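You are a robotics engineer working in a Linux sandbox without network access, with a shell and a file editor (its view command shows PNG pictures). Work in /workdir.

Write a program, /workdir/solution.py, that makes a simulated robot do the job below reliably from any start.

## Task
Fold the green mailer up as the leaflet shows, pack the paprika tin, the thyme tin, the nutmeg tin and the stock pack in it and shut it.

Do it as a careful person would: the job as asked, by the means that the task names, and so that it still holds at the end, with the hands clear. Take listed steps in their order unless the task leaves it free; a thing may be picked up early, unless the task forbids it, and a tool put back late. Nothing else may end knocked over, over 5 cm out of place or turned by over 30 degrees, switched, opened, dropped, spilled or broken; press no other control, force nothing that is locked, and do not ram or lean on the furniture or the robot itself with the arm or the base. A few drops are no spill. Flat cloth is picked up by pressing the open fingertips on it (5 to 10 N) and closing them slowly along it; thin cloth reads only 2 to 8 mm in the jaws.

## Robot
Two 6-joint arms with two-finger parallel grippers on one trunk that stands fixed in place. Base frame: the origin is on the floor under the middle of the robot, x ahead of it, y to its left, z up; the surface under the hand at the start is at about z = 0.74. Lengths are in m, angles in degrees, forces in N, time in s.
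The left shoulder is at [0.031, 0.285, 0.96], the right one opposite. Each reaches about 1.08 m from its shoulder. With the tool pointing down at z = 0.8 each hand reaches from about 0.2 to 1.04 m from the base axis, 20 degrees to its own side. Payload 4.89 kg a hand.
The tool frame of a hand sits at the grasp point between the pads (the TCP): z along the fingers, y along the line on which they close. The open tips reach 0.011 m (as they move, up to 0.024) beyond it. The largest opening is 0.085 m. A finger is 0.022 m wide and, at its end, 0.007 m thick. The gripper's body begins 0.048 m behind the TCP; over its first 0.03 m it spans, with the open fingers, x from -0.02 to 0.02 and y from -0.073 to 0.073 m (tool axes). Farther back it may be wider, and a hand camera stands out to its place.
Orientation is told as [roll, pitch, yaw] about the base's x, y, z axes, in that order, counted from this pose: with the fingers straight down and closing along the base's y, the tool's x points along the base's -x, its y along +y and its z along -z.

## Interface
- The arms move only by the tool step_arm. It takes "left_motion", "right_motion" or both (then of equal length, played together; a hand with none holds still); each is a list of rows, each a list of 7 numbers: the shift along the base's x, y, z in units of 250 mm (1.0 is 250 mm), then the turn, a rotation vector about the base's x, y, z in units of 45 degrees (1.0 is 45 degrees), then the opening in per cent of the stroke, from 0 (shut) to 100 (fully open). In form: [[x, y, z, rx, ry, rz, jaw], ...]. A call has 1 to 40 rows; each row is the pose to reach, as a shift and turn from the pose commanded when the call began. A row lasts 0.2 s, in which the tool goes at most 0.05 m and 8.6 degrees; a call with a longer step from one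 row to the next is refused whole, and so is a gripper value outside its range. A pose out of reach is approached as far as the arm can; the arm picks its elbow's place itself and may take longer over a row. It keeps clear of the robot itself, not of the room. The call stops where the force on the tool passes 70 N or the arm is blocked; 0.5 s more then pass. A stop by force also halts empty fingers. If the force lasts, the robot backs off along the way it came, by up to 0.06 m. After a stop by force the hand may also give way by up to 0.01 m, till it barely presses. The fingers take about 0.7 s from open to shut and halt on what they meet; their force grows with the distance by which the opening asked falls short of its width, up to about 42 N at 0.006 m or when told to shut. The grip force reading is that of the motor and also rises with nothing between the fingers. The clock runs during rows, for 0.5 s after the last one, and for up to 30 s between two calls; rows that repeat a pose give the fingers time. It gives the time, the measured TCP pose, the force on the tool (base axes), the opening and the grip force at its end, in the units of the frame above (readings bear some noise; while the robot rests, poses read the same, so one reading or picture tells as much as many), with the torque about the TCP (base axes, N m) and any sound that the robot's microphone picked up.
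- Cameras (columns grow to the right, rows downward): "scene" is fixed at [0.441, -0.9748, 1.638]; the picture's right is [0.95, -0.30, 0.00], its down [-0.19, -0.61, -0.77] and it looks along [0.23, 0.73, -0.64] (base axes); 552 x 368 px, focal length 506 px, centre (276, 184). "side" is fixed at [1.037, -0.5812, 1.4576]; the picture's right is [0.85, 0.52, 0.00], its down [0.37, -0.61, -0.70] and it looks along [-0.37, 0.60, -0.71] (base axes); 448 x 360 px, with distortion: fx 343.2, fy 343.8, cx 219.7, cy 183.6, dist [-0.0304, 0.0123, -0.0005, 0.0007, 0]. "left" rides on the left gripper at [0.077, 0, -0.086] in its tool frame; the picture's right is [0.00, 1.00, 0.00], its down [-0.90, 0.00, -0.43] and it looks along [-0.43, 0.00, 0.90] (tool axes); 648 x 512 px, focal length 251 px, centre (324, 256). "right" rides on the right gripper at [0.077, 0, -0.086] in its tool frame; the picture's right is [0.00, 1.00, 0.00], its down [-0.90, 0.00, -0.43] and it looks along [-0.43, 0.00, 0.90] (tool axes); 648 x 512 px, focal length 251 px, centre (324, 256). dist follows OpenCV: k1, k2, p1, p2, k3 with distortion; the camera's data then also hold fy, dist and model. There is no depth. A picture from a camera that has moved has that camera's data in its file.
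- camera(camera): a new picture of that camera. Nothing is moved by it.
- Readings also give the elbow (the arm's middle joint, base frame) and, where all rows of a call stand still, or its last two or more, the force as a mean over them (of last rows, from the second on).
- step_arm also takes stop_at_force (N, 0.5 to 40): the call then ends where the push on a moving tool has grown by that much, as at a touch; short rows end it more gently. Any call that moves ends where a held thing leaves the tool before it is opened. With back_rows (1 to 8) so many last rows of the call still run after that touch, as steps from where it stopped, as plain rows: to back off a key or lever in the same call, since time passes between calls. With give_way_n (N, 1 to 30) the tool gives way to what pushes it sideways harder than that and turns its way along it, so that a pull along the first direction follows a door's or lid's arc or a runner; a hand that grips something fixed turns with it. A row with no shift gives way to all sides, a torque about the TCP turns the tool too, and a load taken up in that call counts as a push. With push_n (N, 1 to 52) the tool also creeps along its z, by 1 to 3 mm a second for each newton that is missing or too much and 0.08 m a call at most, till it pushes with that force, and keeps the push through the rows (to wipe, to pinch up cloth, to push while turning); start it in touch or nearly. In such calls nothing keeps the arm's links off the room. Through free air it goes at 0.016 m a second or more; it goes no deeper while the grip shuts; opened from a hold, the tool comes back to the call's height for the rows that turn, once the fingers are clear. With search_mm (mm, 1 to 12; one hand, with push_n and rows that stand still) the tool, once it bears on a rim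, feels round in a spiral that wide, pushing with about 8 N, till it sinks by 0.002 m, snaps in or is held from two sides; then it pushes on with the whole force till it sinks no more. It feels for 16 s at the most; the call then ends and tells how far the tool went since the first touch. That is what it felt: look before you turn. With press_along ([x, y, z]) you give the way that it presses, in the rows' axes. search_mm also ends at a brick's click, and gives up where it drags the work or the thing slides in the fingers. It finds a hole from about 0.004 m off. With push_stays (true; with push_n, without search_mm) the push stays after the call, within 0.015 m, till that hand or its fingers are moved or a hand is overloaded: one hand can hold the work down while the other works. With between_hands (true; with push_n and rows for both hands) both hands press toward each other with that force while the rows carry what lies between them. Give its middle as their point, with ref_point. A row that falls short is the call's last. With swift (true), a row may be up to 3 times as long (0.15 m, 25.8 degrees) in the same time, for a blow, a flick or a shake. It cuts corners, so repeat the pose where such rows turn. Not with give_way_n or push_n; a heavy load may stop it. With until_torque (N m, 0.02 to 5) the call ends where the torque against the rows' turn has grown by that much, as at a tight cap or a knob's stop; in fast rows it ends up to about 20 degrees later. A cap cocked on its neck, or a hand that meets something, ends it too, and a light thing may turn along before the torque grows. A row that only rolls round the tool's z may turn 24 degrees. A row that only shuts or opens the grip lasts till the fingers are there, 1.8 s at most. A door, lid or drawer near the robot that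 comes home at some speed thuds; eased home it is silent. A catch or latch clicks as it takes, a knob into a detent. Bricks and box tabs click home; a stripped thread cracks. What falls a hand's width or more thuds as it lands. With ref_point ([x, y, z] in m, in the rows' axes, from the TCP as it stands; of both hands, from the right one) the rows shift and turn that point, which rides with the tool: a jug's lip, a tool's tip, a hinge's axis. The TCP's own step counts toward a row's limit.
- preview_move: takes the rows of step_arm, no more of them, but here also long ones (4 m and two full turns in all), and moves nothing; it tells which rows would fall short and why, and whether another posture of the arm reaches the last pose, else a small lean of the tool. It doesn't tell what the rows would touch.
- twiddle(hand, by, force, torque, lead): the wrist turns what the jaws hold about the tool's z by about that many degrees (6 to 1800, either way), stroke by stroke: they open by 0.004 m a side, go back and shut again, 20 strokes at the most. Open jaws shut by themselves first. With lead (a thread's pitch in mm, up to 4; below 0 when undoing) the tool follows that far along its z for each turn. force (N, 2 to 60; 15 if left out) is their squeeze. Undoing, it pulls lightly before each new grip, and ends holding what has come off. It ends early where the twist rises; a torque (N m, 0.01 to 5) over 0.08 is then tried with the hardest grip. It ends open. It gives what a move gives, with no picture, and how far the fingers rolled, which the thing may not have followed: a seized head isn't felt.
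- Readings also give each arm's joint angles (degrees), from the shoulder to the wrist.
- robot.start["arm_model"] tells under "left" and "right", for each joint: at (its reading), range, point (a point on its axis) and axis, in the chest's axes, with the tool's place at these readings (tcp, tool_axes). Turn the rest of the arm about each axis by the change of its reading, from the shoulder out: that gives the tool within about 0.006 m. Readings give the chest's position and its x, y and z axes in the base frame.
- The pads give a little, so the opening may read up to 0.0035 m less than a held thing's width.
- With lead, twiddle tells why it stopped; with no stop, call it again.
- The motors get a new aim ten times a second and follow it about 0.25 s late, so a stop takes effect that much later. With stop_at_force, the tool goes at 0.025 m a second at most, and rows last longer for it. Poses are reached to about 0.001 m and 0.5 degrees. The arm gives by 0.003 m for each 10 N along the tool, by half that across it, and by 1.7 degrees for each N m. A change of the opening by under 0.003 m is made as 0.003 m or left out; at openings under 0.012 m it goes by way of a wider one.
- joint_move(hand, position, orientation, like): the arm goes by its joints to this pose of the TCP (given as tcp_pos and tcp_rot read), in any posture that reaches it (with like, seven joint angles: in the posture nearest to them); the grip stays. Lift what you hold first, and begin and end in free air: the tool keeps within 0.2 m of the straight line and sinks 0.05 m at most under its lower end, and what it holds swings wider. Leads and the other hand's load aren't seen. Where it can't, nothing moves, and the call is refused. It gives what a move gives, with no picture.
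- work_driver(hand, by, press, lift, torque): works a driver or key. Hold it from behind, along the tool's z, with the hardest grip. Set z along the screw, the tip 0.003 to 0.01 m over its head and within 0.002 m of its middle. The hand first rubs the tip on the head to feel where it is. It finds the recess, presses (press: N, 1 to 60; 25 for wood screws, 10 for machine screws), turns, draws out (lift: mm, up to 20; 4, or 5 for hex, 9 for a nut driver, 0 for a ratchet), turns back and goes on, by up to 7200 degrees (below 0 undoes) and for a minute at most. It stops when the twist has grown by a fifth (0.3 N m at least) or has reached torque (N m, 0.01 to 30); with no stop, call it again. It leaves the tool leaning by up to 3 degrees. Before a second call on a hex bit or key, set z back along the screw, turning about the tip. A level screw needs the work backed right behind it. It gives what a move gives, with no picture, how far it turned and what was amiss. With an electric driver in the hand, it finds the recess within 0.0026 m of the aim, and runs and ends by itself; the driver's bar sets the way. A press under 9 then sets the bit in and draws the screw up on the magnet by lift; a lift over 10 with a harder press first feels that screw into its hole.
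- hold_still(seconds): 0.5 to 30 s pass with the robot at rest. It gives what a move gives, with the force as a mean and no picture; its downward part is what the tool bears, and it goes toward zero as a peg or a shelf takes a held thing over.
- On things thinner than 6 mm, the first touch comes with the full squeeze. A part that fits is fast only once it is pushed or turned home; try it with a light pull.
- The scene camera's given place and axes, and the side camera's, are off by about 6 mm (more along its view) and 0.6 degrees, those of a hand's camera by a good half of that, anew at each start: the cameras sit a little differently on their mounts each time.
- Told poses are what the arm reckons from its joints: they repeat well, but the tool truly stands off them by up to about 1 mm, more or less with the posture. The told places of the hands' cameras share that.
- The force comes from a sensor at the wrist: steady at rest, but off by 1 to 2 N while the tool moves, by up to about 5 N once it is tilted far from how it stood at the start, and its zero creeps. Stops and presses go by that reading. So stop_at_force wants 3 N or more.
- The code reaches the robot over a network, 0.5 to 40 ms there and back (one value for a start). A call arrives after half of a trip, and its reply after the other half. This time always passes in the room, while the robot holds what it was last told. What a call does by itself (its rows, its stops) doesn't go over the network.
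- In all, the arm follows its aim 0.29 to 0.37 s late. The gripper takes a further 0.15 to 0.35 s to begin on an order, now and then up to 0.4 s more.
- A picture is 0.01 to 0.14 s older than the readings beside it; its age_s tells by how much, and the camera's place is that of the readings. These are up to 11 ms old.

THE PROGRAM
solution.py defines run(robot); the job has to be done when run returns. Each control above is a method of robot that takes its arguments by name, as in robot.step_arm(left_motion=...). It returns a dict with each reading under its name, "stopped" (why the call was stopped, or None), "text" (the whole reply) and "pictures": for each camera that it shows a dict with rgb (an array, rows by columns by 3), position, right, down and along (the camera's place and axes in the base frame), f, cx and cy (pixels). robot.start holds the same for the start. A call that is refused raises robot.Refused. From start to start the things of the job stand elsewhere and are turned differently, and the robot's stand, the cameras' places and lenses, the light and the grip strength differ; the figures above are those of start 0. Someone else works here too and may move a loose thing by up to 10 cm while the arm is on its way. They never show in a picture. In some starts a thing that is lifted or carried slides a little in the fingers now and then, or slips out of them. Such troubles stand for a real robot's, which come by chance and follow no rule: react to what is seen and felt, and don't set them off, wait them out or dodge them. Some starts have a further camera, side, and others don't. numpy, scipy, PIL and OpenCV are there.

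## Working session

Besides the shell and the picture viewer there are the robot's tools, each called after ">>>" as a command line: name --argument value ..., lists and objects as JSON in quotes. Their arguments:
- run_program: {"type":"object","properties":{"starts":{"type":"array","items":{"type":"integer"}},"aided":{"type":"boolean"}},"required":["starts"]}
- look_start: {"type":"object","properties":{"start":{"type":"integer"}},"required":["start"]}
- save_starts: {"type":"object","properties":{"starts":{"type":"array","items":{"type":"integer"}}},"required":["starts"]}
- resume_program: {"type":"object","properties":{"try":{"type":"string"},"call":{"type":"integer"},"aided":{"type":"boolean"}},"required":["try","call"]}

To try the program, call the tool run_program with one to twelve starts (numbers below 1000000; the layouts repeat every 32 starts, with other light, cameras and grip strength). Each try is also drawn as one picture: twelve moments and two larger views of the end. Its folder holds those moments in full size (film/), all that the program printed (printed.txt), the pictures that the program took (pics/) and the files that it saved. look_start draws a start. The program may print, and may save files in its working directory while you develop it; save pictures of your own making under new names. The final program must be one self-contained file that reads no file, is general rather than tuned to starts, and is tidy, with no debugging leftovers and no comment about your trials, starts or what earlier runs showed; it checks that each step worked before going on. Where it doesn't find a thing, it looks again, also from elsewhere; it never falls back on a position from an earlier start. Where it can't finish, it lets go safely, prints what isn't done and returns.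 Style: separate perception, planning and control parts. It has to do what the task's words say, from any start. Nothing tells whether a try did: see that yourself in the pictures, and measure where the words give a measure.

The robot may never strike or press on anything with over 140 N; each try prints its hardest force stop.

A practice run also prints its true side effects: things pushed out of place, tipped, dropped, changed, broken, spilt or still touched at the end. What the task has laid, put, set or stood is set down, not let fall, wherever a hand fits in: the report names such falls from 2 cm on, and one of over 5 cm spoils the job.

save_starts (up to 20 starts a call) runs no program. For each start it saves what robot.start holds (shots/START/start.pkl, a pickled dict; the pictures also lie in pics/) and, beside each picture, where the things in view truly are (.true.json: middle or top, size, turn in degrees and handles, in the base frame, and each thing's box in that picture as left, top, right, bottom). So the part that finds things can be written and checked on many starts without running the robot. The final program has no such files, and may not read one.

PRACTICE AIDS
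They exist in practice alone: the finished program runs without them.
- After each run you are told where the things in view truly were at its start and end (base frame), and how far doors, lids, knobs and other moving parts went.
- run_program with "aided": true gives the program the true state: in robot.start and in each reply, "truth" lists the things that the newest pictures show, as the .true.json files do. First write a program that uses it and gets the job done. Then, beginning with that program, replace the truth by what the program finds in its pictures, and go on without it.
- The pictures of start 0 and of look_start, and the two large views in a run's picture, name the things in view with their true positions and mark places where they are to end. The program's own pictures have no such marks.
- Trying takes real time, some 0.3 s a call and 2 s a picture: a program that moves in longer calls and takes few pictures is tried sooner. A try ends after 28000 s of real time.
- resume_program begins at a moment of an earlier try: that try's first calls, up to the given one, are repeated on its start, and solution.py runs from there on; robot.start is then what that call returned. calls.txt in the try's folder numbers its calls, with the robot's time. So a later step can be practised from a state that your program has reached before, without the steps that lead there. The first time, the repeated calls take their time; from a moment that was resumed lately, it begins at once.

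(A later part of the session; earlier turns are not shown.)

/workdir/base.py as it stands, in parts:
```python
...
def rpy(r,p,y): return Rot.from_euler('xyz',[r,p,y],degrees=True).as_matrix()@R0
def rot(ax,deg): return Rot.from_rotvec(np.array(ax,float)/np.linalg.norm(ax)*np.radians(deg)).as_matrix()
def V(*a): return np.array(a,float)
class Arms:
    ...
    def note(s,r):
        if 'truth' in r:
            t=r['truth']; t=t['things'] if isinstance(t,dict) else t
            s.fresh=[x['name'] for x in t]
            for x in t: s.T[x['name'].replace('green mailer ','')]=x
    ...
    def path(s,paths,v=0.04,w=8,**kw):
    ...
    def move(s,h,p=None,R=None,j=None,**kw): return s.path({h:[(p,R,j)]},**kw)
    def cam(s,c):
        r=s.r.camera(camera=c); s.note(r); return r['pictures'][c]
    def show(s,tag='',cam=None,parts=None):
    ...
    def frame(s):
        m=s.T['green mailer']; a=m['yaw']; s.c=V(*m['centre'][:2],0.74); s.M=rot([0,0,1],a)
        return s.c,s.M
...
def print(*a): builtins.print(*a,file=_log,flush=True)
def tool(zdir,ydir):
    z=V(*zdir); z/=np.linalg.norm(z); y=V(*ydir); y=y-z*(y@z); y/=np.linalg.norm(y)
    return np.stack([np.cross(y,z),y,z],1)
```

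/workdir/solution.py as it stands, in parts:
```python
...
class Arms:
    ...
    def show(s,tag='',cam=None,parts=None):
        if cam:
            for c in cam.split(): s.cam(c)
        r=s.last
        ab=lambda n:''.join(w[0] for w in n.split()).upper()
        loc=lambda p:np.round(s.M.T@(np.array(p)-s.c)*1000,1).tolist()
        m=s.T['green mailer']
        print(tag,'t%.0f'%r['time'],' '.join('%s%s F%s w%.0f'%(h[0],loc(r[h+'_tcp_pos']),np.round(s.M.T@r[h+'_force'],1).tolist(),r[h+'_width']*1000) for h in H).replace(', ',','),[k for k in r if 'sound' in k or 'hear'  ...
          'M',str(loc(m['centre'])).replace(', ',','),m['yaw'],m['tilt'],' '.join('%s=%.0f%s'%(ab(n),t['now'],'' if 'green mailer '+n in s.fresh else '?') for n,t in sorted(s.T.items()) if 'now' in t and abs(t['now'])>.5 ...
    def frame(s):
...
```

>>> run_program --starts '[26]' --aided true

```text
start 26: the program ran to its end; ended at 73 s after 44 calls; force stops 0; side effects: spice box back is still touched; picture: runs/008_start26/film.png
truly, at the start (base frame, m): green mailer middle [0.677, -0.031, 0.741], turned -89.0 degrees; paprika tin middle [0.725, 0.327, 0.75], turned 27.0 degrees; green mailer inside top [0.681, -0.031, 0.743], turned -89.0 degrees; thyme tin middle [0.554, 0.154, 0.75], turned 4.0 degrees; nutmeg tin middle [0.627, -0.347, 0.75], turned -33.0 degrees; stock pack middle [0.586, -0.257, 0.749], turned 14.0 degrees; green mailer left front ear middle [0.588, 0.093, 0.741], turned to -0.0 degrees (shut 90.0, open 0.0); green mailer left inner wall middle [0.674, 0.166, 0.741], turned to 0.0 degrees (shut 90.0, open 0.0); green mailer left wall top middle [0.674, 0.134, 0.741], turned to 0.0 degrees (shut 90.0, open 0.0); green mailer left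 outer wall middle [0.675, 0.101, 0.741], turned to -0.0 degrees (shut 90.0, open 0.0); green mailer front wall middle [0.589, -0.033, 0.741], turned to 0.0 degrees (shut 90.0, open 0.0); green mailer right front ear middle [0.593, -0.159, 0.741], turned to -0.0 degrees (shut 90.0, open 0.0); green mailer left back ear middle [0.762, 0.096, 0.741], turned to 0.0 degrees (shut 90.0, open 0.0); green mailer right inner wall middle [0.681, -0.228, 0.741], turned to 0.0 degrees (shut 90.0, open 0.0); green mailer right wall top middle [0.68, -0.196, 0.741], turned to 0.0 degrees (shut 90.0, open 0.0); green mailer right outer wall middle [0.679, -0.164, 0.741], turned to -0.0 degrees (shut 90.0, open 0.0)
truly, at the end (base frame, m): green mailer middle [0.683, -0.031, 0.742], turned -89.0 degrees; paprika tin middle [0.725, 0.327, 0.75], turned 27.0 degrees; green mailer inside top [0.687, -0.031, 0.743], turned -89.0 degrees; thyme tin middle [0.554, 0.154, 0.75], turned 4.0 degrees; nutmeg tin middle [0.627, -0.347, 0.75], turned -33.0 degrees; stock pack middle [0.586, -0.257, 0.749], turned 14.0 degrees; green mailer back wall middle [0.771, -0.029, 0.742], turned to -0.0 degrees (shut 90.0, open 0.0); green mailer front wall middle [0.595, -0.033, 0.742], turned to -0.0 degrees (shut 90.0, open 0.0); green mailer lid middle [0.857, -0.027, 0.742], turned to 0.0 degrees (shut 90.0, open 0.0); green mailer right front ear middle [0.599, -0.159, 0.742], turned to 0.0 degrees (shut 90.0, open 0.0); green mailer right back ear middle [0.772, -0.155, 0.742], turned to 0.0 degrees (shut 90.0, open 0.0); green mailer left back ear middle [0.767, 0.097, 0.742], turned to 0.0 degrees (shut 90.0, open 0.0); green mailer right lid wing middle [0.861, -0.14, 0.742], turned to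 0.0 degrees (shut 90.0, open 0.0); green mailer left lid wing middle [0.856, 0.086, 0.742], turned to 0.0 degrees (shut 90.0, open 0.0); green mailer right outer wall middle [0.686, -0.164, 0.742], turned to 0.0 degrees (shut 90.0, open 0.0); green mailer left outer wall middle [0.68, 0.101, 0.742], turned to 0.0 degrees (shut 90.0, open 0.0)
truly, parts that move: green mailer left front ear turns from 90 (shut) to 0 (open) degrees: -0 at the start, -0 to -0 on the way, -0 at the end; green mailer left inner wall turns from 90 (shut) to 0 (open) degrees: 0 at the start, 0 to 0 on the way, 0 at the end; green mailer left wall top turns from 90 (shut) to 0 (open) degrees: 0 at the start, 0 to 0 on the way, 0 at the end; green mailer left outer wall turns from 90 (shut) to 0 (open) degrees: -0 at the start, -0 to -0 on the way, 0 at the end; green mailer front wall turns from 90 (shut) to 0 (open) degrees: 0 at the start, 0 to 0 on the way, -0 at the end; green mailer right front ear turns from 90 (shut) to 0 (open) degrees: -0 at the start, -0 to -0 on the way, 0 at the end; green mailer left back ear turns from 90 (shut) to 0 (open) degrees: 0 at the start, 0 to 0 on the way, 0 at the end; green mailer right inner wall turns from 90 (shut) to 0 (open) degrees: 0 at the start, 0 to 0 on the way, 0 at the end
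```

```bash
cd /workdir; cat $(ls -d runs/* | tail -1)/log.txt | grep -v 'the force on the tool ch'
```

```text
0 0 tip centre height -0.29996344591893376 [0.0, -0.9, -0.2]
0 15 tip centre height 0.42865685889853467 [-0.2, 0.3, -0.4]
0 30 tip centre height 1.5944780255454134 [-0.6, -0.6, -1.5]
0 45 tip centre height 2.7296698797980525 [-0.2, -0.6, -2.3]
1 -15 tip centre height 2.52879802665052 [0.7, -1.9, 0.7]
1 -30 tip centre height 5.173756000524122 [0.7, -3.4, 0.6]
1 -45 tip centre height 7.448326728116172 [1.0, -4.1, 0.1]
lpush t52 l[0.0,99.6,13.3] F[-1.2,-2.9,9.3] w86 r[317.5,-82.8,160.1] F[0.0,0.6,0.3] w0  M [0.0,0.0,2.0] -89.0 0 
rtouch t59 l[0.0,99.6,13.5] F[-0.2,0.3,1.1] w85 r[30.0,-85.4,12.3] F[0.0,0.6,0.3] w85  M [0.0,0.0,2.0] -89.0 0 
0.023472292933668204
edge -118.0 t61 l[0.0,99.6,13.6] F[-0.1,-0.2,1.2] w85 r[29.9,-75.2,12.4] F[0.3,-0.0,0.4] w85  M [0.0,0.0,2.0] -89.0 0 
edge -116.0 t62 l[0.0,99.7,13.6] F[0.0,0.2,1.2] w85 r[30.2,-73.8,12.3] F[1.0,-1.3,2.4] w85  M [0.0,1.0,2.0] -89.0 0 
edge -115.0 t63 l[0.0,99.7,13.6] F[-0.1,0.2,1.2] w85 r[29.5,-72.8,12.4] F[1.1,-0.4,0.4] w85  M [0.0,2.0,2.0] -89.0 0 
edge -114.0 t63 l[0.0,99.7,13.6] F[0.1,0.5,1.0] w85 r[30.2,-71.7,12.5] F[0.7,-1.3,0.1] w85  M [0.1,3.0,2.0] -89.0 0 
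edge -113.0 t64 l[0.0,99.7,13.6] F[0.1,0.4,0.9] w85 r[29.8,-70.9,12.5] F[0.5,-0.6,-0.2] w85  M [0.1,4.0,2.0] -89.0 0 
edge -112.0 t65 l[0.0,99.6,13.6] F[0.2,0.5,0.7] w85 r[30.1,-70.1,12.3] F[-0.2,-2.1,1.3] w85  M [0.1,4.0,2.0] -89.0 0 
edge -111.0 t66 l[0.0,99.7,13.6] F[-0.2,0.4,1.0] w85 r[30.7,-68.9,12.3] F[-0.1,-1.2,-0.3] w85  M [0.1,6.0,2.0] -89.0 0 
arc 10 t68 l[0.0,99.6,13.6] F[0.3,0.2,1.0] w85 r[30.3,-68.0,21.3] F[-0.4,0.3,-0.4] w85  M [0.1,6.0,2.0] -89.0 0 
arc 20 t69 l[0.0,99.6,13.6] F[0.2,0.1,0.8] w85 r[30.4,-65.7,30.2] F[-0.3,0.4,-0.3] w85  M [0.1,6.0,2.0] -89.0 0 
arc 30 t70 l[0.0,99.6,13.6] F[-0.1,-0.1,1.0] w85 r[29.9,-62.5,37.8] F[-0.1,-0.3,-1.3] w85  M [0.1,6.0,2.0] -89.0 0 
arc 40 t72 l[0.0,99.6,13.5] F[0.2,-0.1,1.3] w85 r[29.7,-56.3,46.0] F[-0.4,-0.2,-0.9] w85  M [0.1,6.0,2.0] -89.0 0 
free t73 l[-0.1,99.7,13.6] F[-0.0,-0.1,0.5] w85 r[30.5,-87.3,51.8] F[0.2,0.8,0.2] w85  M [0.1,6.0,2.0] -89.0 0 
```

```bash
cd /workdir; cat base.py > solution.py; cat >> solution.py <<'E'
def run(robot):
    A=Arms(robot)
    c,M=A.frame(); W=lambda x,y,z:c+M@V(x,y,z)/1000
    yaw=A.T['green mailer']['yaw']+90
    RL=rpy(0,0,yaw)
    A.path({'left':[(W(0,110,100),RL,100)]})
    A.path({'left':[(W(0,100,20),RL,100)]})
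    r=A.move('left',W(0,100,5),stop_at_force=4,v=0.002)
    r=A.move('left',push_n=20,push_stays=True); A.show('lpush')
    ori=lambda t:M@rot([1,0,0],t)@tool([0,0,-1],[0,-1,0])
    tip=V(0,0.0425,0.011)
    def T(y,z,t=0): return (W(30,y,z)-ori(t)@tip,ori(t),100)
    A.move('right',*T(-127,100)); A.move('right',*T(-127,5,2))
    r=A.move('right',*T(-127,-5,2),stop_at_force=3,v=0.001); A.show('rtouch','right side')
    z0=(M.T@(A.p['right']+ori(2)@tip-c)*1000)[2]+.2; print(z0)
    for y in (-118,-116,-115,-114,-113,-112,-111):
        r=A.move('right',*T(y,z0,2),v=0.002); A.show('edge %.1f'%y)
        if (M.T@r['right_force'])[1]<-5.5: break
    rad=-59-y
    arc=lambda a,r=rad,t=2:T(-59-r*np.cos(np.radians(a)),z0+r*np.sin(np.radians(a)),t)
    for a0 in (0,10,20,30):
        A.path({'right':[arc(a0+a) for a in (2.5,5,7.5,10)]}); A.show('arc %d'%(a0+10))
    A.move('right',*T(-130,z0+40,2)); A.show('free','right')
    if A.T['front wall']['now']<8: return
    A.move('right',*T(-130,6,0)); A.show('low')
    def push(a,r=45):  # tip on the outer face
        a=np.radians(a); return T(-59-r*np.cos(a)-1.5*np.sin(a),1.5+r*np.sin(a)-1.5*np.cos(a),np.clip(90-np.degrees(a),0,20))
    prev=20
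    for a in (60,90,105,120,140):
        A.path({'right':[push(b) for b in np.linspace(prev,a,10)]}); A.show('push %d'%a)
        A.path({'right':[push(b) for b in np.linspace(a,max(20,a-75),8)]}); A.show('released'); prev=max(20,a-75)
        if a in(90,140):
            r=robot.hold_still(seconds=15); A.note(r); A.last=r; A.show('waited','right')
E
```

```text
(no output)
```

>>> run_program --starts '[26]' --aided true

```text
start 26: the program ran to its end; ended at 25 s after 20 calls; force stops 0; side effects: spice box back is still touched; picture: runs/009_start26/film.png
truly, at the start (base frame, m): green mailer middle [0.677, -0.031, 0.741], turned -89.0 degrees; paprika tin middle [0.725, 0.327, 0.75], turned 27.0 degrees; green mailer inside top [0.681, -0.031, 0.743], turned -89.0 degrees; thyme tin middle [0.554, 0.154, 0.75], turned 4.0 degrees; nutmeg tin middle [0.627, -0.347, 0.75], turned -33.0 degrees; stock pack middle [0.586, -0.257, 0.749], turned 14.0 degrees; green mailer left front ear middle [0.588, 0.093, 0.741], turned to -0.0 degrees (shut 90.0, open 0.0); green mailer left inner wall middle [0.674, 0.166, 0.741], turned to 0.0 degrees (shut 90.0, open 0.0); green mailer left wall top middle [0.674, 0.134, 0.741], turned to 0.0 degrees (shut 90.0, open 0.0); green mailer left outer wall middle [0.675, 0.101, 0.741], turned to -0.0 degrees (shut 90.0, open 0.0); green mailer front wall middle [0.589, -0.033, 0.741], turned to 0.0 degrees (shut 90.0, open 0.0); green mailer right front ear middle [0.593, -0.159, 0.741], turned to -0.0 degrees (shut 90.0, open 0.0); green mailer left back ear middle [0.762, 0.096, 0.741], turned to 0.0 degrees (shut 90.0, open 0.0); green mailer right inner wall middle [0.681, -0.228, 0.741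], turned to 0.0 degrees (shut 90.0, open 0.0); green mailer right wall top middle [0.68, -0.196, 0.741], turned to 0.0 degrees (shut 90.0, open 0.0); green mailer right outer wall middle [0.679, -0.164, 0.741], turned to -0.0 degrees (shut 90.0, open 0.0)
truly, at the end (base frame, m): green mailer middle [0.681, -0.031, 0.742], turned -89.0 degrees; paprika tin middle [0.725, 0.327, 0.75], turned 27.0 degrees; green mailer inside top [0.685, -0.031, 0.743], turned -89.0 degrees; thyme tin middle [0.554, 0.154, 0.75], turned 4.0 degrees; nutmeg tin middle [0.627, -0.347, 0.75], turned -33.0 degrees; stock pack middle [0.586, -0.257, 0.749], turned 14.0 degrees; green mailer back wall middle [0.77, -0.029, 0.741], turned to -0.0 degrees (shut 90.0, open 0.0); green mailer front wall middle [0.594, -0.034, 0.742], turned to 0.2 degrees (shut 90.0, open 0.0); green mailer lid middle [0.856, -0.027, 0.742], turned to 0.1 degrees (shut 90.0, open 0.0); green mailer right front ear middle [0.598, -0.159, 0.742], turned to -0.0 degrees (shut 90.0, open 0.0); green mailer right back ear middle [0.771, -0.155, 0.742], turned to 0.0 degrees (shut 90.0, open 0.0); green mailer left back ear middle [0.765, 0.097, 0.742], turned to 0.0 degrees (shut 90.0, open 0.0); green mailer right lid wing middle [0.86, -0.141, 0.742], turned to 0.0 degrees (shut 90.0, open 0.0); green mailer left lid wing middle [0.854, 0.086, 0.742], turned to 0.0 degrees (shut 90.0, open 0.0); green mailer right outer wall middle [0.685, -0.164, 0.742], turned to 0.3 degrees (shut 90.0, open 0.0); green mailer tuck flap middle [0.939, -0.026, 0.742], turned to -0.0 degrees (shut 90.0, open 0.0)
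truly, parts that move: green mailer left front ear turns from 90 (shut) to 0 (open) degrees: -0 at the start, -0 to -0 on the way, 0 at the end; green mailer left inner wall turns from 90 (shut) to 0 (open) degrees: 0 at the start, 0 to 0 on the way, 0 at the end; green mailer left wall top turns from 90 (shut) to 0 (open) degrees: 0 at the start, 0 to 0 on the way, 0 at the end; green mailer left outer wall turns from 90 (shut) to 0 (open) degrees: -0 at the start, -0 to -0 on the way, 0 at the end; green mailer front wall turns from 90 (shut) to 0 (open) degrees: 0 at the start, 0 to 10.8 on the way, 0.2 at the end; green mailer right front ear turns from 90 (shut) to 0 (open) degrees: -0 at the start, -0 to -0 on the way, -0 at the end; green mailer left back ear turns from 90 (shut) to 0 (open) degrees: 0 at the start, 0 to 0 on the way, 0 at the end; green mailer right inner wall turns from 90 (shut) to 0 (open) degrees: 0 at the start, 0 to 0 on the way, 0 at the end
```

```bash
cd /workdir; cat $(ls -d runs/* | tail -1)/log.txt | grep -v 'the force on the tool ch'| sed 's/ l\[[^]]*\]//'
```

```text
lpush t7 F[-1.9,-3.3,11.0] w86 r[233.3,-189.1,319.1] F[0.1,-0.3,-0.3] w85  M [0.0,0.0,2.0] -89.0 0 
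rtouch t13 F[-3.0,-5.1,18.9] w86 r[30.0,-85.6,12.5] F[0.6,-0.4,0.2] w85  M [0.0,0.0,2.0] -89.0 0 
0.22347229293364618
edge -118.0 t15 F[-2.6,-5.6,18.8] w86 r[30.0,-75.5,12.6] F[-1.0,0.0,-0.4] w85  M [0.0,0.0,2.0] -89.0 0 
edge -116.0 t16 F[-2.7,-5.2,18.7] w86 r[30.0,-74.2,12.4] F[1.0,-1.5,-0.6] w85  M [0.0,0.0,2.0] -89.0 0 
edge -115.0 t17 F[-1.3,-4.6,20.4] w86 r[30.3,-73.8,12.0] F[-0.3,-3.3,0.7] w85  M [0.0,1.0,2.0] -89.0 0 
edge -114.0 t18 F[-0.8,-3.1,20.1] w86 r[30.3,-73.2,12.1] F[0.3,-4.5,-0.5] w85  M [0.0,1.0,2.0] -89.0 0 
edge -113.0 t19 F[-0.4,-1.0,18.9] w86 r[30.6,-72.3,12.3] F[0.9,-6.4,-0.1] w85  M [0.0,2.0,2.0] -89.0 0 
arc 10 t20 F[-0.5,-0.2,19.2] w86 r[30.4,-71.6,20.8] F[1.0,-6.7,-1.2] w85  M [0.0,2.0,4.0] -89.0 3 BW=2 FW=1
arc 20 t22 F[-0.2,0.6,19.1] w86 r[30.5,-70.6,29.6] F[1.1,-8.5,-0.6] w86  M [0.0,2.0,7.0] -89.0 5 BW=5 FW=2
arc 30 t23 F[-0.2,3.7,18.3] w86 r[30.5,-68.3,38.7] F[1.4,-14.8,0.7] w86  M [0.1,3.0,9.0] -89.0 7 BW=7 FW=5
arc 40 t24 F[-0.4,7.9,18.8] w86 r[30.8,-64.3,46.1] F[3.3,-21.2,2.7] w86  M [1.1,5.0,10.0] -89.0 8 BW=8 FW=11 ROW=1
free t25 F[-0.5,6.4,19.6] w86 r[30.1,-87.2,51.8] F[-0.2,0.8,0.1] w85  M [0.1,4.0,2.0] -89.0 0 
```

```bash
cd /workdir; cat base.py > solution.py; cat >> solution.py <<'E'
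def run(robot):
    A=Arms(robot)
    c,M=A.frame(); W=lambda x,y,z:c+M@V(x,y,z)/1000
    yaw=A.T['green mailer']['yaw']+90
    RL=M@rot([1,0,0],-25)@rot([0,1,0],0)@tool([0,0,-1],[-1,0,0])
    L=lambda x,y,z:W(x,y,z)-RL@V(0,0,0.011)
    A.path({'left':[(L(-10,45,100),RL,100)]})
    A.path({'left':[(L(-10,45,14),RL,100)]})
    r=A.move('left',L(-10,45,0),stop_at_force=4,v=0.002)
    r=A.move('left',push_n=20,push_stays=True,press_along=[0,0,-1]); A.show('lpush')
    ori=lambda t:M@rot([1,0,0],t)@tool([0,0,-1],[-1,0,0])
    tip=V(-0.011,0,0.024)
    def T(y,z,t=0): return (W(30,y,z)-ori(t)@tip,ori(t),0)
    A.move('right',*T(-127,100)); A.move('right',*T(-127,5,1))
    r=A.move('right',*T(-127,-5,1),stop_at_force=3,v=0.001); A.show('rtouch','right side')
    z0=(M.T@(A.p['right']+ori(1)@tip-c)*1000)[2]+.2; print(z0)
    for y in (-118,-116,-115,-114,-113,-112,-111):
        r=A.move('right',*T(y,z0,1),v=0.002); A.show('edge %.1f'%y)
        if (M.T@r['right_force'])[1]<-4.5: break
    rad=-59-y
    arc=lambda a,r=rad,t=1:T(-59-r*np.cos(np.radians(a)),z0+r*np.sin(np.radians(a)),t)
    for a0 in (0,10,20,30,40):
        A.path({'right':[arc(a0+a) for a in (2.5,5,7.5,10)]}); A.show('arc %d'%(a0+10))
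    A.move('right',*T(-130,z0+45,2)); A.show('free','right')
    if A.T['front wall']['now']<8: return
    A.move('right',*T(-130,8,20)); A.show('low')
    def push(a,r=45):  # tip on the outer face
        t=np.clip(110-a,20,45); a=np.radians(a); return T(-59-r*np.cos(a)-1.5*np.sin(a),1.5+r*np.sin(a)-1.5*np.cos(a),20)
    prev=20
    for a in (60,75,90,105,120,135):
        A.path({'right':[push(b) for b in np.linspace(prev,a,10)]}); A.show('push %d'%a)
        A.path({'right':[push(b) for b in np.linspace(a,max(20,a-75),8)]}); A.show('released'); prev=max(20,a-75)
        if a in(90,135):
            r=robot.hold_still(seconds=15); A.note(r); A.last=r; A.show('waited','right')
E
```

```text
(no output)
```

>>> run_program --starts '[26]' --aided true

```text
start 26: the program ran to its end; ended at 27 s after 20 calls; force stops 0; side effects: spice box is still touched; picture: runs/010_start26/film.png
truly, at the start (base frame, m): green mailer middle [0.677, -0.031, 0.741], turned -89.0 degrees; paprika tin middle [0.725, 0.327, 0.75], turned 27.0 degrees; green mailer inside top [0.681, -0.031, 0.743], turned -89.0 degrees; thyme tin middle [0.554, 0.154, 0.75], turned 4.0 degrees; nutmeg tin middle [0.627, -0.347, 0.75], turned -33.0 degrees; stock pack middle [0.586, -0.257, 0.749], turned 14.0 degrees; green mailer left front ear middle [0.588, 0.093, 0.741], turned to -0.0 degrees (shut 90.0, open 0.0); green mailer left inner wall middle [0.674, 0.166, 0.741], turned to 0.0 degrees (shut 90.0, open 0.0); green mailer left wall top middle [0.674, 0.134, 0.741], turned to 0.0 degrees (shut 90.0, open 0.0); green mailer left outer wall middle [0.675, 0.101, 0.741], turned to -0.0 degrees (shut 90.0, open 0.0); green mailer front wall middle [0.589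, -0.033, 0.741], turned to 0.0 degrees (shut 90.0, open 0.0); green mailer right front ear middle [0.593, -0.159, 0.741], turned to -0.0 degrees (shut 90.0, open 0.0); green mailer left back ear middle [0.762, 0.096, 0.741], turned to 0.0 degrees (shut 90.0, open 0.0); green mailer right inner wall middle [0.681, -0.228, 0.741], turned to 0.0 degrees (shut 90.0, open 0.0); green mailer right wall top middle [0.68, -0.196, 0.741], turned to 0.0 degrees (shut 90.0, open 0.0); green mailer right outer wall middle [0.679, -0.164, 0.741], turned to -0.0 degrees (shut 90.0, open 0.0)
truly, at the end (base frame, m): green mailer middle [0.681, -0.032, 0.742], turned -88.0 degrees; paprika tin middle [0.725, 0.327, 0.75], turned 27.0 degrees; green mailer inside top [0.685, -0.032, 0.743], turned -88.0 degrees; thyme tin middle [0.554, 0.154, 0.75], turned 4.0 degrees; nutmeg tin middle [0.627, -0.347, 0.75], turned -33.0 degrees; stock pack middle [0.586, -0.257, 0.749], turned 14.0 degrees; green mailer back wall middle [0.769, -0.029, 0.741], turned to 0.0 degrees (shut 90.0, open 0.0); green mailer front wall middle [0.594, -0.034, 0.742], turned to 0.1 degrees (shut 90.0, open 0.0); green mailer left back ear middle [0.764, 0.097, 0.742], turned to 0.0 degrees (shut 90.0, open 0.0); green mailer lid middle [0.856, -0.027, 0.742], turned to 0.1 degrees (shut 90.0, open 0.0); green mailer left outer wall middle [0.677, 0.101, 0.742], turned to 0.4 degrees (shut 90.0, open 0.0); green mailer right front ear middle [0.598, -0.16, 0.742], turned to 0.9 degrees (shut 90.0, open 0.0); green mailer right back ear middle [0.772, -0.155, 0.742], turned to 0.0 degrees (shut 90.0, open 0.0); green mailer right outer wall middle [0.685, -0.164, 0.742], turned to 0.3 degrees (shut 90.0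, open 0.0); green mailer left wall top middle [0.676, 0.133, 0.742], turned to -0.0 degrees (shut 90.0, open 0.0); green mailer left lid wing middle [0.854, 0.087, 0.742], turned to 0.0 degrees (shut 90.0, open 0.0)
truly, parts that move: green mailer left front ear turns from 90 (shut) to 0 (open) degrees: -0 at the start, -0 to -0 on the way, 0 at the end; green mailer left inner wall turns from 90 (shut) to 0 (open) degrees: 0 at the start, 0 to 0 on the way, 0 at the end; green mailer left wall top turns from 90 (shut) to 0 (open) degrees: 0 at the start, 0 to 0 on the way, -0 at the end; green mailer left outer wall turns from 90 (shut) to 0 (open) degrees: -0 at the start, -0 to 1.3 on the way, 0.4 at the end; green mailer front wall turns from 90 (shut) to 0 (open) degrees: 0 at the start, 0 to 5.5 on the way, 0.1 at the end; green mailer right front ear turns from 90 (shut) to 0 (open) degrees: -0 at the start, -0 to 0.9 on the way, 0.9 at the end; green mailer left back ear turns from 90 (shut) to 0 (open) degrees: 0 at the start, 0 to 0 on the way, 0 at the end; green mailer right inner wall turns from 90 (shut) to 0 (open) degrees: 0 at the start, 0 to 0 on the way, 0 at the end
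```

```bash
cd /workdir; cat $(ls -d runs/* | tail -1)/log.txt | grep -v 'the force on the tool ch'| sed 's/ l\[[^]]*\]//'
```

```text
lpush t6 F[-1.0,-3.7,13.2] w86 r[233.3,-189.1,319.1] F[-0.4,-0.4,0.0] w85  M [0.0,0.0,2.0] -89.0 0 
rtouch t13 F[-2.1,-6.1,20.6] w86 r[30.4,-138.9,24.0] F[-0.2,-0.3,-0.2] w0  M [0.0,0.0,2.0] -89.0 0 
0.395631787056727
edge -118.0 t16 F[-2.0,-5.8,20.4] w86 r[29.5,-129.4,23.8] F[0.7,0.8,0.4] w0  M [0.0,0.0,2.0] -89.0 0 
edge -116.0 t17 F[-1.7,-5.4,20.0] w86 r[29.5,-127.5,23.7] F[-0.6,-2.0,1.9] w0  M [0.0,0.0,2.0] -89.0 0 
edge -115.0 t18 F[-1.6,-4.6,20.4] w86 r[30.3,-126.9,23.9] F[-0.2,-2.3,-0.6] w0  M [0.0,1.0,2.0] -89.0 0 
edge -114.0 t18 F[-0.6,-2.7,19.6] w86 r[30.3,-126.2,23.7] F[0.2,-4.9,1.1] w0  M [1.0,2.0,2.0] -89.0 0 
arc 10 t20 F[-0.2,-1.4,19.3] w86 r[30.6,-125.8,31.8] F[-0.1,-4.2,-1.3] w0  M [1.0,2.0,4.0] -89.0 2 BW=2 FW=2
arc 20 t21 F[-0.2,-0.8,19.5] w86 r[30.1,-124.3,40.9] F[0.8,-6.7,-1.3] w0  M [1.0,2.0,6.0] -89.0 4 BW=4 FW=3 LOW=1 ROW=1
arc 30 t23 F[0.6,4.2,19.1] w86 r[30.7,-121.4,50.3] F[1.5,-12.2,-0.3] w0  M [1.1,4.0,8.0] -88.0 7 BW=7 FW=6 LOW=1 ROW=1
arc 40 t24 F[-0.1,4.6,18.5] w86 r[30.3,-111.7,58.8] F[0.6,-0.1,-0.6] w0  M [1.1,5.0,1.0] -88.0 0 RFE=1
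arc 50 t26 F[0.1,4.4,18.8] w86 r[30.2,-105.3,65.6] F[-0.3,-0.1,-1.0] w0  M [1.1,5.0,1.0] -88.0 0 RFE=1
free t27 F[-1.5,2.0,20.7] w86 r[30.1,-141.3,68.6] F[0.4,0.5,0.1] w0  M [1.1,4.0,2.0] -88.0 0 RFE=1
```

```bash
cd /workdir; sed -i 's/L(-10,45,/L(-10,5,/g' solution.py
```

```text
(no output)
```

>>> run_program --starts '[26]' --aided true

```text
start 26: the program ran to its end; ended at 28 s after 21 calls; force stops 0; side effects: spice box is still touched; picture: runs/011_start26/film.png
truly, at the start (base frame, m): green mailer middle [0.677, -0.031, 0.741], turned -89.0 degrees; paprika tin middle [0.725, 0.327, 0.75], turned 27.0 degrees; green mailer inside top [0.681, -0.031, 0.743], turned -89.0 degrees; thyme tin middle [0.554, 0.154, 0.75], turned 4.0 degrees; nutmeg tin middle [0.627, -0.347, 0.75], turned -33.0 degrees; stock pack middle [0.586, -0.257, 0.749], turned 14.0 degrees; green mailer left front ear middle [0.588, 0.093, 0.741], turned to -0.0 degrees (shut 90.0, open 0.0); green mailer left inner wall middle [0.674, 0.166, 0.741], turned to 0.0 degrees (shut 90.0, open 0.0); green mailer left wall top middle [0.674, 0.134, 0.741], turned to 0.0 degrees (shut 90.0, open 0.0); green mailer left outer wall middle [0.675, 0.101, 0.741], turned to -0.0 degrees (shut 90.0, open 0.0); green mailer front wall middle [0.589, -0.033, 0.741], turned to 0.0 degrees (shut 90.0, open 0.0); green mailer right front ear middle [0.593, -0.159, 0.741], turned to -0.0 degrees (shut 90.0, open 0.0); green mailer left back ear middle [0.762, 0.096, 0.741], turned to 0.0 degrees (shut 90.0, open 0.0); green mailer right inner wall middle [0.681, -0.228, 0.741], turned to 0.0 degrees (shut 90.0, open 0.0); green mailer right wall top middle [0.68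, -0.196, 0.741], turned to 0.0 degrees (shut 90.0, open 0.0); green mailer right outer wall middle [0.679, -0.164, 0.741], turned to -0.0 degrees (shut 90.0, open 0.0)
truly, at the end (base frame, m): green mailer middle [0.68, -0.031, 0.741], turned -89.0 degrees; paprika tin middle [0.725, 0.327, 0.75], turned 27.0 degrees; green mailer inside top [0.684, -0.031, 0.743], turned -89.0 degrees; thyme tin middle [0.554, 0.154, 0.75], turned 4.0 degrees; nutmeg tin middle [0.627, -0.347, 0.75], turned -33.0 degrees; stock pack middle [0.586, -0.257, 0.749], turned 14.0 degrees; green mailer back wall middle [0.768, -0.029, 0.742], turned to 0.0 degrees (shut 90.0, open 0.0); green mailer front wall middle [0.592, -0.034, 0.742], turned to 1.2 degrees (shut 90.0, open 0.0); green mailer left outer wall middle [0.676, 0.101, 0.742], turned to 0.0 degrees (shut 90.0, open 0.0); green mailer right front ear middle [0.596, -0.16, 0.742], turned to 0.0 degrees (shut 90.0, open 0.0); green mailer left back ear middle [0.763, 0.097, 0.742], turned to 0.0 degrees (shut 90.0, open 0.0); green mailer right outer wall middle [0.683, -0.164, 0.742], turned to 0.0 degrees (shut 90.0, open 0.0); green mailer left front ear middle [0.59, 0.092, 0.742], turned to 0.0 degrees (shut 90.0, open 0.0); green mailer left wall top middle [0.676, 0.133, 0.742], turned to -0.0 degrees (shut 90.0, open 0.0); green mailer right back ear middle [0.77, -0.155, 0.742], turned to 0.0 degrees (shut 90.0, open 0.0); green mailer lid middle [0.854, -0.027, 0.742], turned to -0.0 degrees (shut 90.0, open 0.0)
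truly, parts that move: green mailer left front ear turns from 90 (shut) to 0 (open) degrees: -0 at the start, -0 to -0 on the way, 0 at the end; green mailer left inner wall turns from 90 (shut) to 0 (open) degrees: 0 at the start, 0 to 0 on the way, 0 at the end; green mailer left wall top turns from 90 (shut) to 0 (open) degrees: 0 at the start, 0 to 0 on the way, -0 at the end; green mailer left outer wall turns from 90 (shut) to 0 (open) degrees: -0 at the start, -0 to -0 on the way, 0 at the end; green mailer front wall turns from 90 (shut) to 0 (open) degrees: 0 at the start, 0 to 1.2 on the way, 1.2 at the end; green mailer right front ear turns from 90 (shut) to 0 (open) degrees: -0 at the start, -0 to -0 on the way, 0 at the end; green mailer left back ear turns from 90 (shut) to 0 (open) degrees: 0 at the start, 0 to 0 on the way, 0 at the end; green mailer right inner wall turns from 90 (shut) to 0 (open) degrees: 0 at the start, 0 to 0 on the way, 0 at the end
```

```bash
cd /workdir; cat $(ls -d runs/* | tail -1)/log.txt | grep -v 'the force on the tool ch'| sed 's/ l\[[^]]*\]//'
```

```text
lpush t6 F[-1.4,-4.0,13.5] w86 r[233.3,-189.1,319.1] F[-0.1,-0.1,-0.2] w85  M [0.0,0.0,1.0] -89.0 0 
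rtouch t13 F[-2.4,-5.6,19.0] w86 r[30.7,-138.4,23.9] F[0.6,-0.0,0.1] w0  M [0.0,0.0,1.0] -89.0 0 
0.29563178705673804
edge -118.0 t15 F[-2.1,-5.5,18.8] w86 r[30.1,-129.0,24.1] F[0.5,0.5,-0.1] w0  M [0.0,0.0,1.0] -89.0 0 
edge -116.0 t16 F[-2.2,-5.2,19.1] w86 r[30.1,-127.9,24.5] F[0.7,-1.6,0.0] w0  M [0.0,0.0,1.0] -89.0 0 
edge -115.0 t17 F[-0.6,-2.8,17.9] w86 r[30.1,-126.7,24.0] F[0.6,-4.0,0.8] w0  M [0.0,1.0,1.0] -89.0 0 
edge -114.0 t18 F[0.5,-2.9,19.4] w86 r[30.2,-126.1,24.0] F[-1.1,-3.3,-0.1] w0  M [0.0,2.0,1.0] -89.0 0 
edge -113.0 t18 F[0.8,-2.1,19.2] w86 r[30.3,-125.6,24.1] F[0.7,-5.1,0.7] w0  M [0.0,2.0,1.0] -89.0 0 
arc 10 t20 F[0.7,-1.6,19.3] w86 r[30.4,-123.7,33.1] F[0.2,0.3,-1.0] w0  M [0.1,3.0,1.0] -89.0 0 FW=1
arc 20 t22 F[0.6,-1.5,19.3] w86 r[29.3,-122.1,42.0] F[0.2,0.7,-1.0] w0  M [0.1,3.0,1.0] -89.0 0 FW=1
arc 30 t24 F[0.3,-1.4,19.2] w86 r[30.1,-117.3,50.8] F[0.3,-0.2,-1.2] w0  M [0.1,3.0,1.0] -89.0 0 FW=1
arc 40 t25 F[0.4,-1.5,19.1] w86 r[29.9,-111.9,58.3] F[0.5,-0.0,-0.8] w0  M [0.1,3.0,1.0] -89.0 0 FW=1
arc 50 t27 F[0.5,-1.6,19.4] w86 r[29.4,-105.5,65.4] F[-0.2,0.0,0.3] w0  M [0.1,3.0,1.0] -89.0 0 FW=1
free t28 F[0.4,-1.6,19.1] w86 r[29.9,-141.9,68.7] F[-0.2,0.3,0.2] w0  M [0.1,3.0,1.0] -89.0 0 FW=1
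```

```bash
cd /workdir; sed -i 's/push_n=20/push_n=35/; s/for y in (-118,-116,-115,-114,-113,-112,-111)/for y in (-118,-115,-113,-112,-111,-110,-109,-108)/; s/\[1\]<-4.5/[1]<-11/' solution.py
python3 - <<'E'
s=open('/workdir/solution.py').read()
s=s.replace("    for a0 in (0,10,20,30,40):","    for a in (1,2,3,4,6,8,10):\n        A.path({'right':[arc(a)]}); A.show('arc %d'%a)\n    for a0 in (10,20,30,40):")
s=s.replace("t%.0f'%r['time']","t%.0f'%r['time']").replace("'%s=%.0f%s'","'%s=%.1f%s'")
open('/workdir/solution.py','w').write(s)
E
```

```text
(no output)
```

>>> run_program --starts '[26]' --aided true

```text
start 26: the program ran to its end; ended at 34 s after 29 calls; force stops 0; side effects: spice box is still touched; picture: runs/012_start26/film.png
truly, at the start (base frame, m): green mailer middle [0.677, -0.031, 0.741], turned -89.0 degrees; paprika tin middle [0.725, 0.327, 0.75], turned 27.0 degrees; green mailer inside top [0.681, -0.031, 0.743], turned -89.0 degrees; thyme tin middle [0.554, 0.154, 0.75], turned 4.0 degrees; nutmeg tin middle [0.627, -0.347, 0.75], turned -33.0 degrees; stock pack middle [0.586, -0.257, 0.749], turned 14.0 degrees; green mailer left front ear middle [0.588, 0.093, 0.741], turned to -0.0 degrees (shut 90.0, open 0.0); green mailer left inner wall middle [0.674, 0.166, 0.741], turned to 0.0 degrees (shut 90.0, open 0.0); green mailer left wall top middle [0.674, 0.134, 0.741], turned to 0.0 degrees (shut 90.0, open 0.0); green mailer left outer wall middle [0.675, 0.101, 0.741], turned to -0.0 degrees (shut 90.0, open 0.0); green mailer front wall middle [0.589, -0.033, 0.741], turned to 0.0 degrees (shut 90.0, open 0.0); green mailer right front ear middle [0.593, -0.159, 0.741], turned to -0.0 degrees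 (shut 90.0, open 0.0); green mailer left back ear middle [0.762, 0.096, 0.741], turned to 0.0 degrees (shut 90.0, open 0.0); green mailer right inner wall middle [0.681, -0.228, 0.741], turned to 0.0 degrees (shut 90.0, open 0.0); green mailer right wall top middle [0.68, -0.196, 0.741], turned to 0.0 degrees (shut 90.0, open 0.0); green mailer right outer wall middle [0.679, -0.164, 0.741], turned to -0.0 degrees (shut 90.0, open 0.0)
truly, at the end (base frame, m): green mailer middle [0.681, -0.032, 0.741], turned -88.0 degrees; paprika tin middle [0.725, 0.327, 0.75], turned 27.0 degrees; green mailer inside top [0.685, -0.032, 0.743], turned -88.0 degrees; thyme tin middle [0.554, 0.154, 0.75], turned 4.0 degrees; nutmeg tin middle [0.627, -0.347, 0.75], turned -33.0 degrees; stock pack middle [0.586, -0.257, 0.749], turned 14.0 degrees; green mailer back wall middle [0.769, -0.029, 0.742], turned to 0.0 degrees (shut 90.0, open 0.0); green mailer front wall middle [0.594, -0.035, 0.741], turned to 0.0 degrees (shut 90.0, open 0.0); green mailer left outer wall middle [0.677, 0.101, 0.742], turned to 0.1 degrees (shut 90.0, open 0.0); green mailer right front ear middle [0.599, -0.161, 0.742], turned to 0.0 degrees (shut 90.0, open 0.0); green mailer left back ear middle [0.764, 0.097, 0.742], turned to 0.0 degrees (shut 90.0, open 0.0); green mailer right outer wall middle [0.686, -0.164, 0.742], turned to 0.0 degrees (shut 90.0, open 0.0); green mailer left front ear middle [0.59, 0.091, 0.742], turned to 0.0 degrees (shut 90.0, open 0.0); green mailer left wall top middle [0.676, 0.133, 0.742], turned to 0.0 degrees (shut 90.0, open 0.0); green mailer right back ear middle [0.772, -0.155, 0.742], turned to 0.0 degrees (shut 90.0, open 0.0); green mailer lid middle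 [0.856, -0.026, 0.742], turned to -0.0 degrees (shut 90.0, open 0.0)
truly, parts that move: green mailer left front ear turns from 90 (shut) to 0 (open) degrees: -0 at the start, -0 to -0 on the way, 0 at the end; green mailer left inner wall turns from 90 (shut) to 0 (open) degrees: 0 at the start, 0 to 0 on the way, 0 at the end; green mailer left wall top turns from 90 (shut) to 0 (open) degrees: 0 at the start, 0 to 0 on the way, 0 at the end; green mailer left outer wall turns from 90 (shut) to 0 (open) degrees: -0 at the start, -0 to 0.1 on the way, 0.1 at the end; green mailer front wall turns from 90 (shut) to 0 (open) degrees: 0 at the start, 0 to 6.6 on the way, 0 at the end; green mailer right front ear turns from 90 (shut) to 0 (open) degrees: -0 at the start, -0 to -0 on the way, 0 at the end; green mailer left back ear turns from 90 (shut) to 0 (open) degrees: 0 at the start, 0 to 0 on the way, 0 at the end; green mailer right inner wall turns from 90 (shut) to 0 (open) degrees: 0 at the start, 0 to 0 on the way, 0 at the end
```

```bash
cd /workdir; cat $(ls -d runs/* | tail -1)/log.txt | grep -v 'the force on the tool ch'| sed 's/ l\[[^]]*\]//'
```

```text
lpush t6 F[-1.6,-4.1,13.6] w86 r[233.3,-189.1,319.1] F[-0.4,-0.4,-0.3] w85  M [0.0,0.0,1.0] -89.0 0 
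rtouch t14 F[-4.6,-10.4,34.5] w86 r[29.7,-138.4,23.9] F[1.4,-0.2,2.4] w0  M [0.0,0.0,1.0] -89.0 0 
0.29563178705673804
edge -118.0 t15 F[-4.6,-10.5,35.0] w86 r[30.7,-129.1,23.9] F[-0.1,0.1,-0.3] w0  M [0.0,0.0,1.0] -89.0 0 
edge -115.0 t16 F[-3.6,-9.0,33.7] w86 r[30.6,-127.4,24.1] F[0.7,-3.1,-0.5] w0  M [0.0,1.0,1.0] -89.0 0 
edge -113.0 t17 F[-1.5,-5.8,32.8] w86 r[30.5,-126.0,23.8] F[-1.4,-5.1,-1.1] w0  M [1.0,2.0,1.0] -89.0 0 
edge -112.0 t18 F[-2.2,-6.4,34.9] w86 r[30.5,-125.7,23.8] F[1.3,-7.4,-0.4] w0  M [1.0,2.0,1.0] -89.0 0 
edge -111.0 t19 F[-1.4,-4.6,33.8] w86 r[30.8,-124.7,24.0] F[0.9,-8.1,1.1] w0  M [1.1,3.0,1.0] -88.0 0 
edge -110.0 t20 F[-1.2,-3.2,33.1] w86 r[30.7,-124.1,24.1] F[0.3,-9.5,0.2] w0  M [1.1,4.0,1.0] -88.0 0 
edge -109.0 t21 F[-0.8,-2.3,32.5] w86 r[30.8,-123.9,24.1] F[0.6,-11.9,2.7] w0  M [1.1,4.0,1.0] -88.0 0 
arc 1 t22 F[-1.0,-2.4,33.6] w86 r[30.9,-123.6,24.1] F[0.3,-11.2,0.1] w0  M [1.1,4.0,1.0] -88.0 0 
arc 2 t22 F[-1.0,-2.6,33.5] w86 r[30.9,-123.6,24.3] F[1.8,-10.3,-1.7] w0  M [1.1,4.0,1.0] -88.0 0 
arc 3 t23 F[-0.9,-2.5,33.6] w86 r[30.8,-123.6,25.6] F[1.7,-9.3,-1.8] w0  M [1.1,4.0,1.0] -88.0 0 FW=1.3
arc 4 t24 F[-1.0,-2.3,33.7] w86 r[30.9,-123.3,26.4] F[1.4,-8.8,-1.5] w0  M [1.1,4.0,1.0] -88.0 0 FW=2.3
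arc 6 t25 F[-1.1,-2.6,33.6] w86 r[31.1,-123.3,27.1] F[1.8,-8.6,-1.9] w0  M [1.1,4.0,1.0] -88.0 0 FW=3.2
arc 8 t26 F[-0.7,-2.1,33.5] w86 r[31.2,-123.0,29.0] F[0.1,-9.6,-2.1] w0  M [1.1,4.0,1.0] -88.0 0 FW=5.0
arc 10 t27 F[-0.9,-2.2,33.5] w86 r[31.0,-122.8,30.5] F[1.9,-7.9,-2.0] w0  M [1.1,4.0,1.0] -88.0 0 FW=6.6
arc 20 t28 F[-0.9,-1.8,33.9] w86 r[30.5,-117.3,41.4] F[-0.3,-0.1,-0.3] w0  M [1.1,4.0,1.0] -88.0 0 
arc 30 t30 F[-0.7,-2.1,33.9] w86 r[30.6,-113.7,48.4] F[0.0,0.3,-0.2] w0  M [1.1,4.0,1.0] -88.0 0 
arc 40 t31 F[-0.8,-2.1,33.9] w86 r[30.4,-108.6,55.9] F[-0.2,-0.3,-1.0] w0  M [1.1,4.0,1.0] -88.0 0 
arc 50 t33 F[-0.7,-2.2,33.7] w86 r[30.9,-102.3,62.2] F[-0.3,0.2,-0.5] w0  M [1.1,4.0,1.0] -88.0 0 
free t34 F[-1.4,-1.2,33.1] w86 r[31.0,-141.4,69.0] F[0.0,0.6,-0.6] w0  M [1.1,4.0,1.0] -88.0 0 
```

```bash
cd /workdir; sed -i "s/'%s=%.0f%s'/'%s=%.1f%s'/" base.py; cat base.py > solution.py; cat >> solution.py <<'E'
def run(robot):
    A=Arms(robot)
    c,M=A.frame(); W=lambda x,y,z:c+M@V(x,y,z)/1000
    RL=M@rot([1,0,0],-20)@tool([0,0,-1],[-1,0,0])
    L=lambda x,y,z:W(x,y,z)-RL@V(0,0,0.011)
    A.path({'left':[(L(-10,5,100),RL,100)]})
    A.path({'left':[(L(-10,5,14),RL,100)]})
    r=A.move('left',L(-10,5,0),stop_at_force=4,v=0.002)
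    r=A.move('left',push_n=45,push_stays=True,press_along=[0,0,-1]); A.show('lpush')
    # friction of the finger on card
    R=M@tool([0,0,-1],[-1,0,0])
    A.move('right',W(190,-10,80),R,0); A.move('right',W(190,-10,32)); A.move('right',W(190,-10,20),stop_at_force=3,v=.001)
    A.move('right',push_n=8); 
    A.move('right',A.p['right']+M@V(-.015,0,0),push_n=10,v=.001); A.show('drag')
    A.move('right',A.p['right']+M@V(-.005,0,0),push_n=10,v=.001); A.show('drag')
    A.move('right',W(190,-10,100))
    ori=lambda t:M@rot([1,0,0],t)@tool([0,0,-1],[0,-1,0])
    tip=V(0,0.0425,0.011)
    def T(y,z,t=0): return (W(30,y,z)-ori(t)@tip,ori(t),100)
    t0=4
    A.move('right',W(150,-110,100)); A.move('right',*T(-127,60,t0)); A.move('right',*T(-127,5,t0))
    r=A.move('right',*T(-127,-5,t0),stop_at_force=3,v=0.001); A.show('rtouch','right side')
    z0=(M.T@(A.p['right']+ori(t0)@tip-c)*1000)[2]-.3; print(z0)
    for y in (-117,-113,-110,-108,-106,-104,-102,-100):
        r=A.move('right',*T(y,z0,t0),v=0.002); A.show('edge %.1f'%y)
        if (M.T@r['right_force'])[1]<-17: break
    rad=-59-y
    arc=lambda a:T(y+58*(1-np.cos(np.radians(a))),z0+58*np.sin(np.radians(a)),t0)
    for a in (3,6,9,12,15,18,21,25,30,35,40,45):
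        A.path({'right':[arc(a)]}); A.show('arc %d'%a)
    A.cam('right')
    A.move('right',*T(-135,z0+30,t0),v=.004); A.show('free','right')
E
```

```text
(no output)
```

>>> run_program --starts '[26]' --aided true

```text
start 26: the program ran to its end; ended at 50 s after 39 calls; force stops 0; side effects: spice box is still touched; picture: runs/013_start26/film.png
truly, at the start (base frame, m): green mailer middle [0.677, -0.031, 0.741], turned -89.0 degrees; paprika tin middle [0.725, 0.327, 0.75], turned 27.0 degrees; green mailer inside top [0.681, -0.031, 0.743], turned -89.0 degrees; thyme tin middle [0.554, 0.154, 0.75], turned 4.0 degrees; nutmeg tin middle [0.627, -0.347, 0.75], turned -33.0 degrees; stock pack middle [0.586, -0.257, 0.749], turned 14.0 degrees; green mailer left front ear middle [0.588, 0.093, 0.741], turned to -0.0 degrees (shut 90.0, open 0.0); green mailer left inner wall middle [0.674, 0.166, 0.741], turned to 0.0 degrees (shut 90.0, open 0.0); green mailer left wall top middle [0.674, 0.134, 0.741], turned to 0.0 degrees (shut 90.0, open 0.0); green mailer left outer wall middle [0.675, 0.101, 0.741], turned to -0.0 degrees (shut 90.0, open 0.0); green mailer front wall middle [0.589, -0.033, 0.741], turned to 0.0 degrees (shut 90.0, open 0.0); green mailer right front ear middle [0.593, -0.159, 0.741], turned to -0.0 degrees (shut 90.0, open 0.0); green mailer left back ear middle [0.762, 0.096, 0.741], turned to 0.0 degrees (shut 90.0, open 0.0); green mailer right inner wall middle [0.681, -0.228, 0.741], turned to 0.0 degrees (shut 90.0, open 0.0); green mailer right wall top middle [0.68, -0.196, 0.741], turned to 0.0 degrees (shut 90.0, open 0.0); green mailer right outer wall middle [0.679, -0.164, 0.741],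 turned to -0.0 degrees (shut 90.0, open 0.0)
truly, at the end (base frame, m): green mailer middle [0.685, -0.032, 0.741], turned -88.0 degrees; paprika tin middle [0.725, 0.327, 0.75], turned 27.0 degrees; green mailer inside top [0.689, -0.031, 0.743], turned -88.0 degrees; thyme tin middle [0.554, 0.154, 0.75], turned 4.0 degrees; nutmeg tin middle [0.627, -0.347, 0.75], turned -33.0 degrees; stock pack middle [0.586, -0.257, 0.749], turned 14.0 degrees; green mailer front wall middle [0.599, -0.035, 0.75], turned to 17.0 degrees (shut 90.0, open 0.0); green mailer back wall middle [0.773, -0.028, 0.742], turned to 0.0 degrees (shut 90.0, open 0.0); green mailer right front ear middle [0.605, -0.161, 0.75], turned to 0.0 degrees (shut 90.0, open 0.0); green mailer left outer wall middle [0.68, 0.101, 0.742], turned to 0.2 degrees (shut 90.0, open 0.0); green mailer left back ear middle [0.767, 0.098, 0.742], turned to 0.0 degrees (shut 90.0, open 0.0); green mailer right outer wall middle [0.691, -0.164, 0.742], turned to 0.2 degrees (shut 90.0, open 0.0); green mailer left front ear middle [0.595, 0.091, 0.75], turned to 0.1 degrees (shut 90.0, open 0.0); green mailer left wall top middle [0.679, 0.133, 0.742], turned to 0.0 degrees (shut 90.0, open 0.0); green mailer right back ear middle [0.777, -0.154, 0.742], turned to 0.1 degrees (shut 90.0, open 0.0); green mailer lid middle [0.86, -0.025, 0.742], turned to -0.0 degrees (shut 90.0, open 0.0)
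truly, parts that move: green mailer left front ear turns from 90 (shut) to 0 (open) degrees: -0 at the start, -0 to 0.1 on the way, 0.1 at the end; green mailer left inner wall turns from 90 (shut) to 0 (open) degrees: 0 at the start, 0 to 0 on the way, 0 at the end; green mailer left wall top turns from 90 (shut) to 0 (open) degrees: 0 at the start, 0 to 0 on the way, 0 at the end; green mailer left outer wall turns from 90 (shut) to 0 (open) degrees: -0 at the start, -0 to 0.2 on the way, 0.2 at the end; green mailer front wall turns from 90 (shut) to 0 (open) degrees: 0 at the start, 0 to 42.8 on the way, 17 at the end; green mailer right front ear turns from 90 (shut) to 0 (open) degrees: -0 at the start, -0 to -0 on the way, 0 at the end; green mailer left back ear turns from 90 (shut) to 0 (open) degrees: 0 at the start, 0 to 0.1 on the way, 0 at the end; green mailer right inner wall turns from 90 (shut) to 0 (open) degrees: 0 at the start, 0 to 0.1 on the way, 0.1 at the end
```

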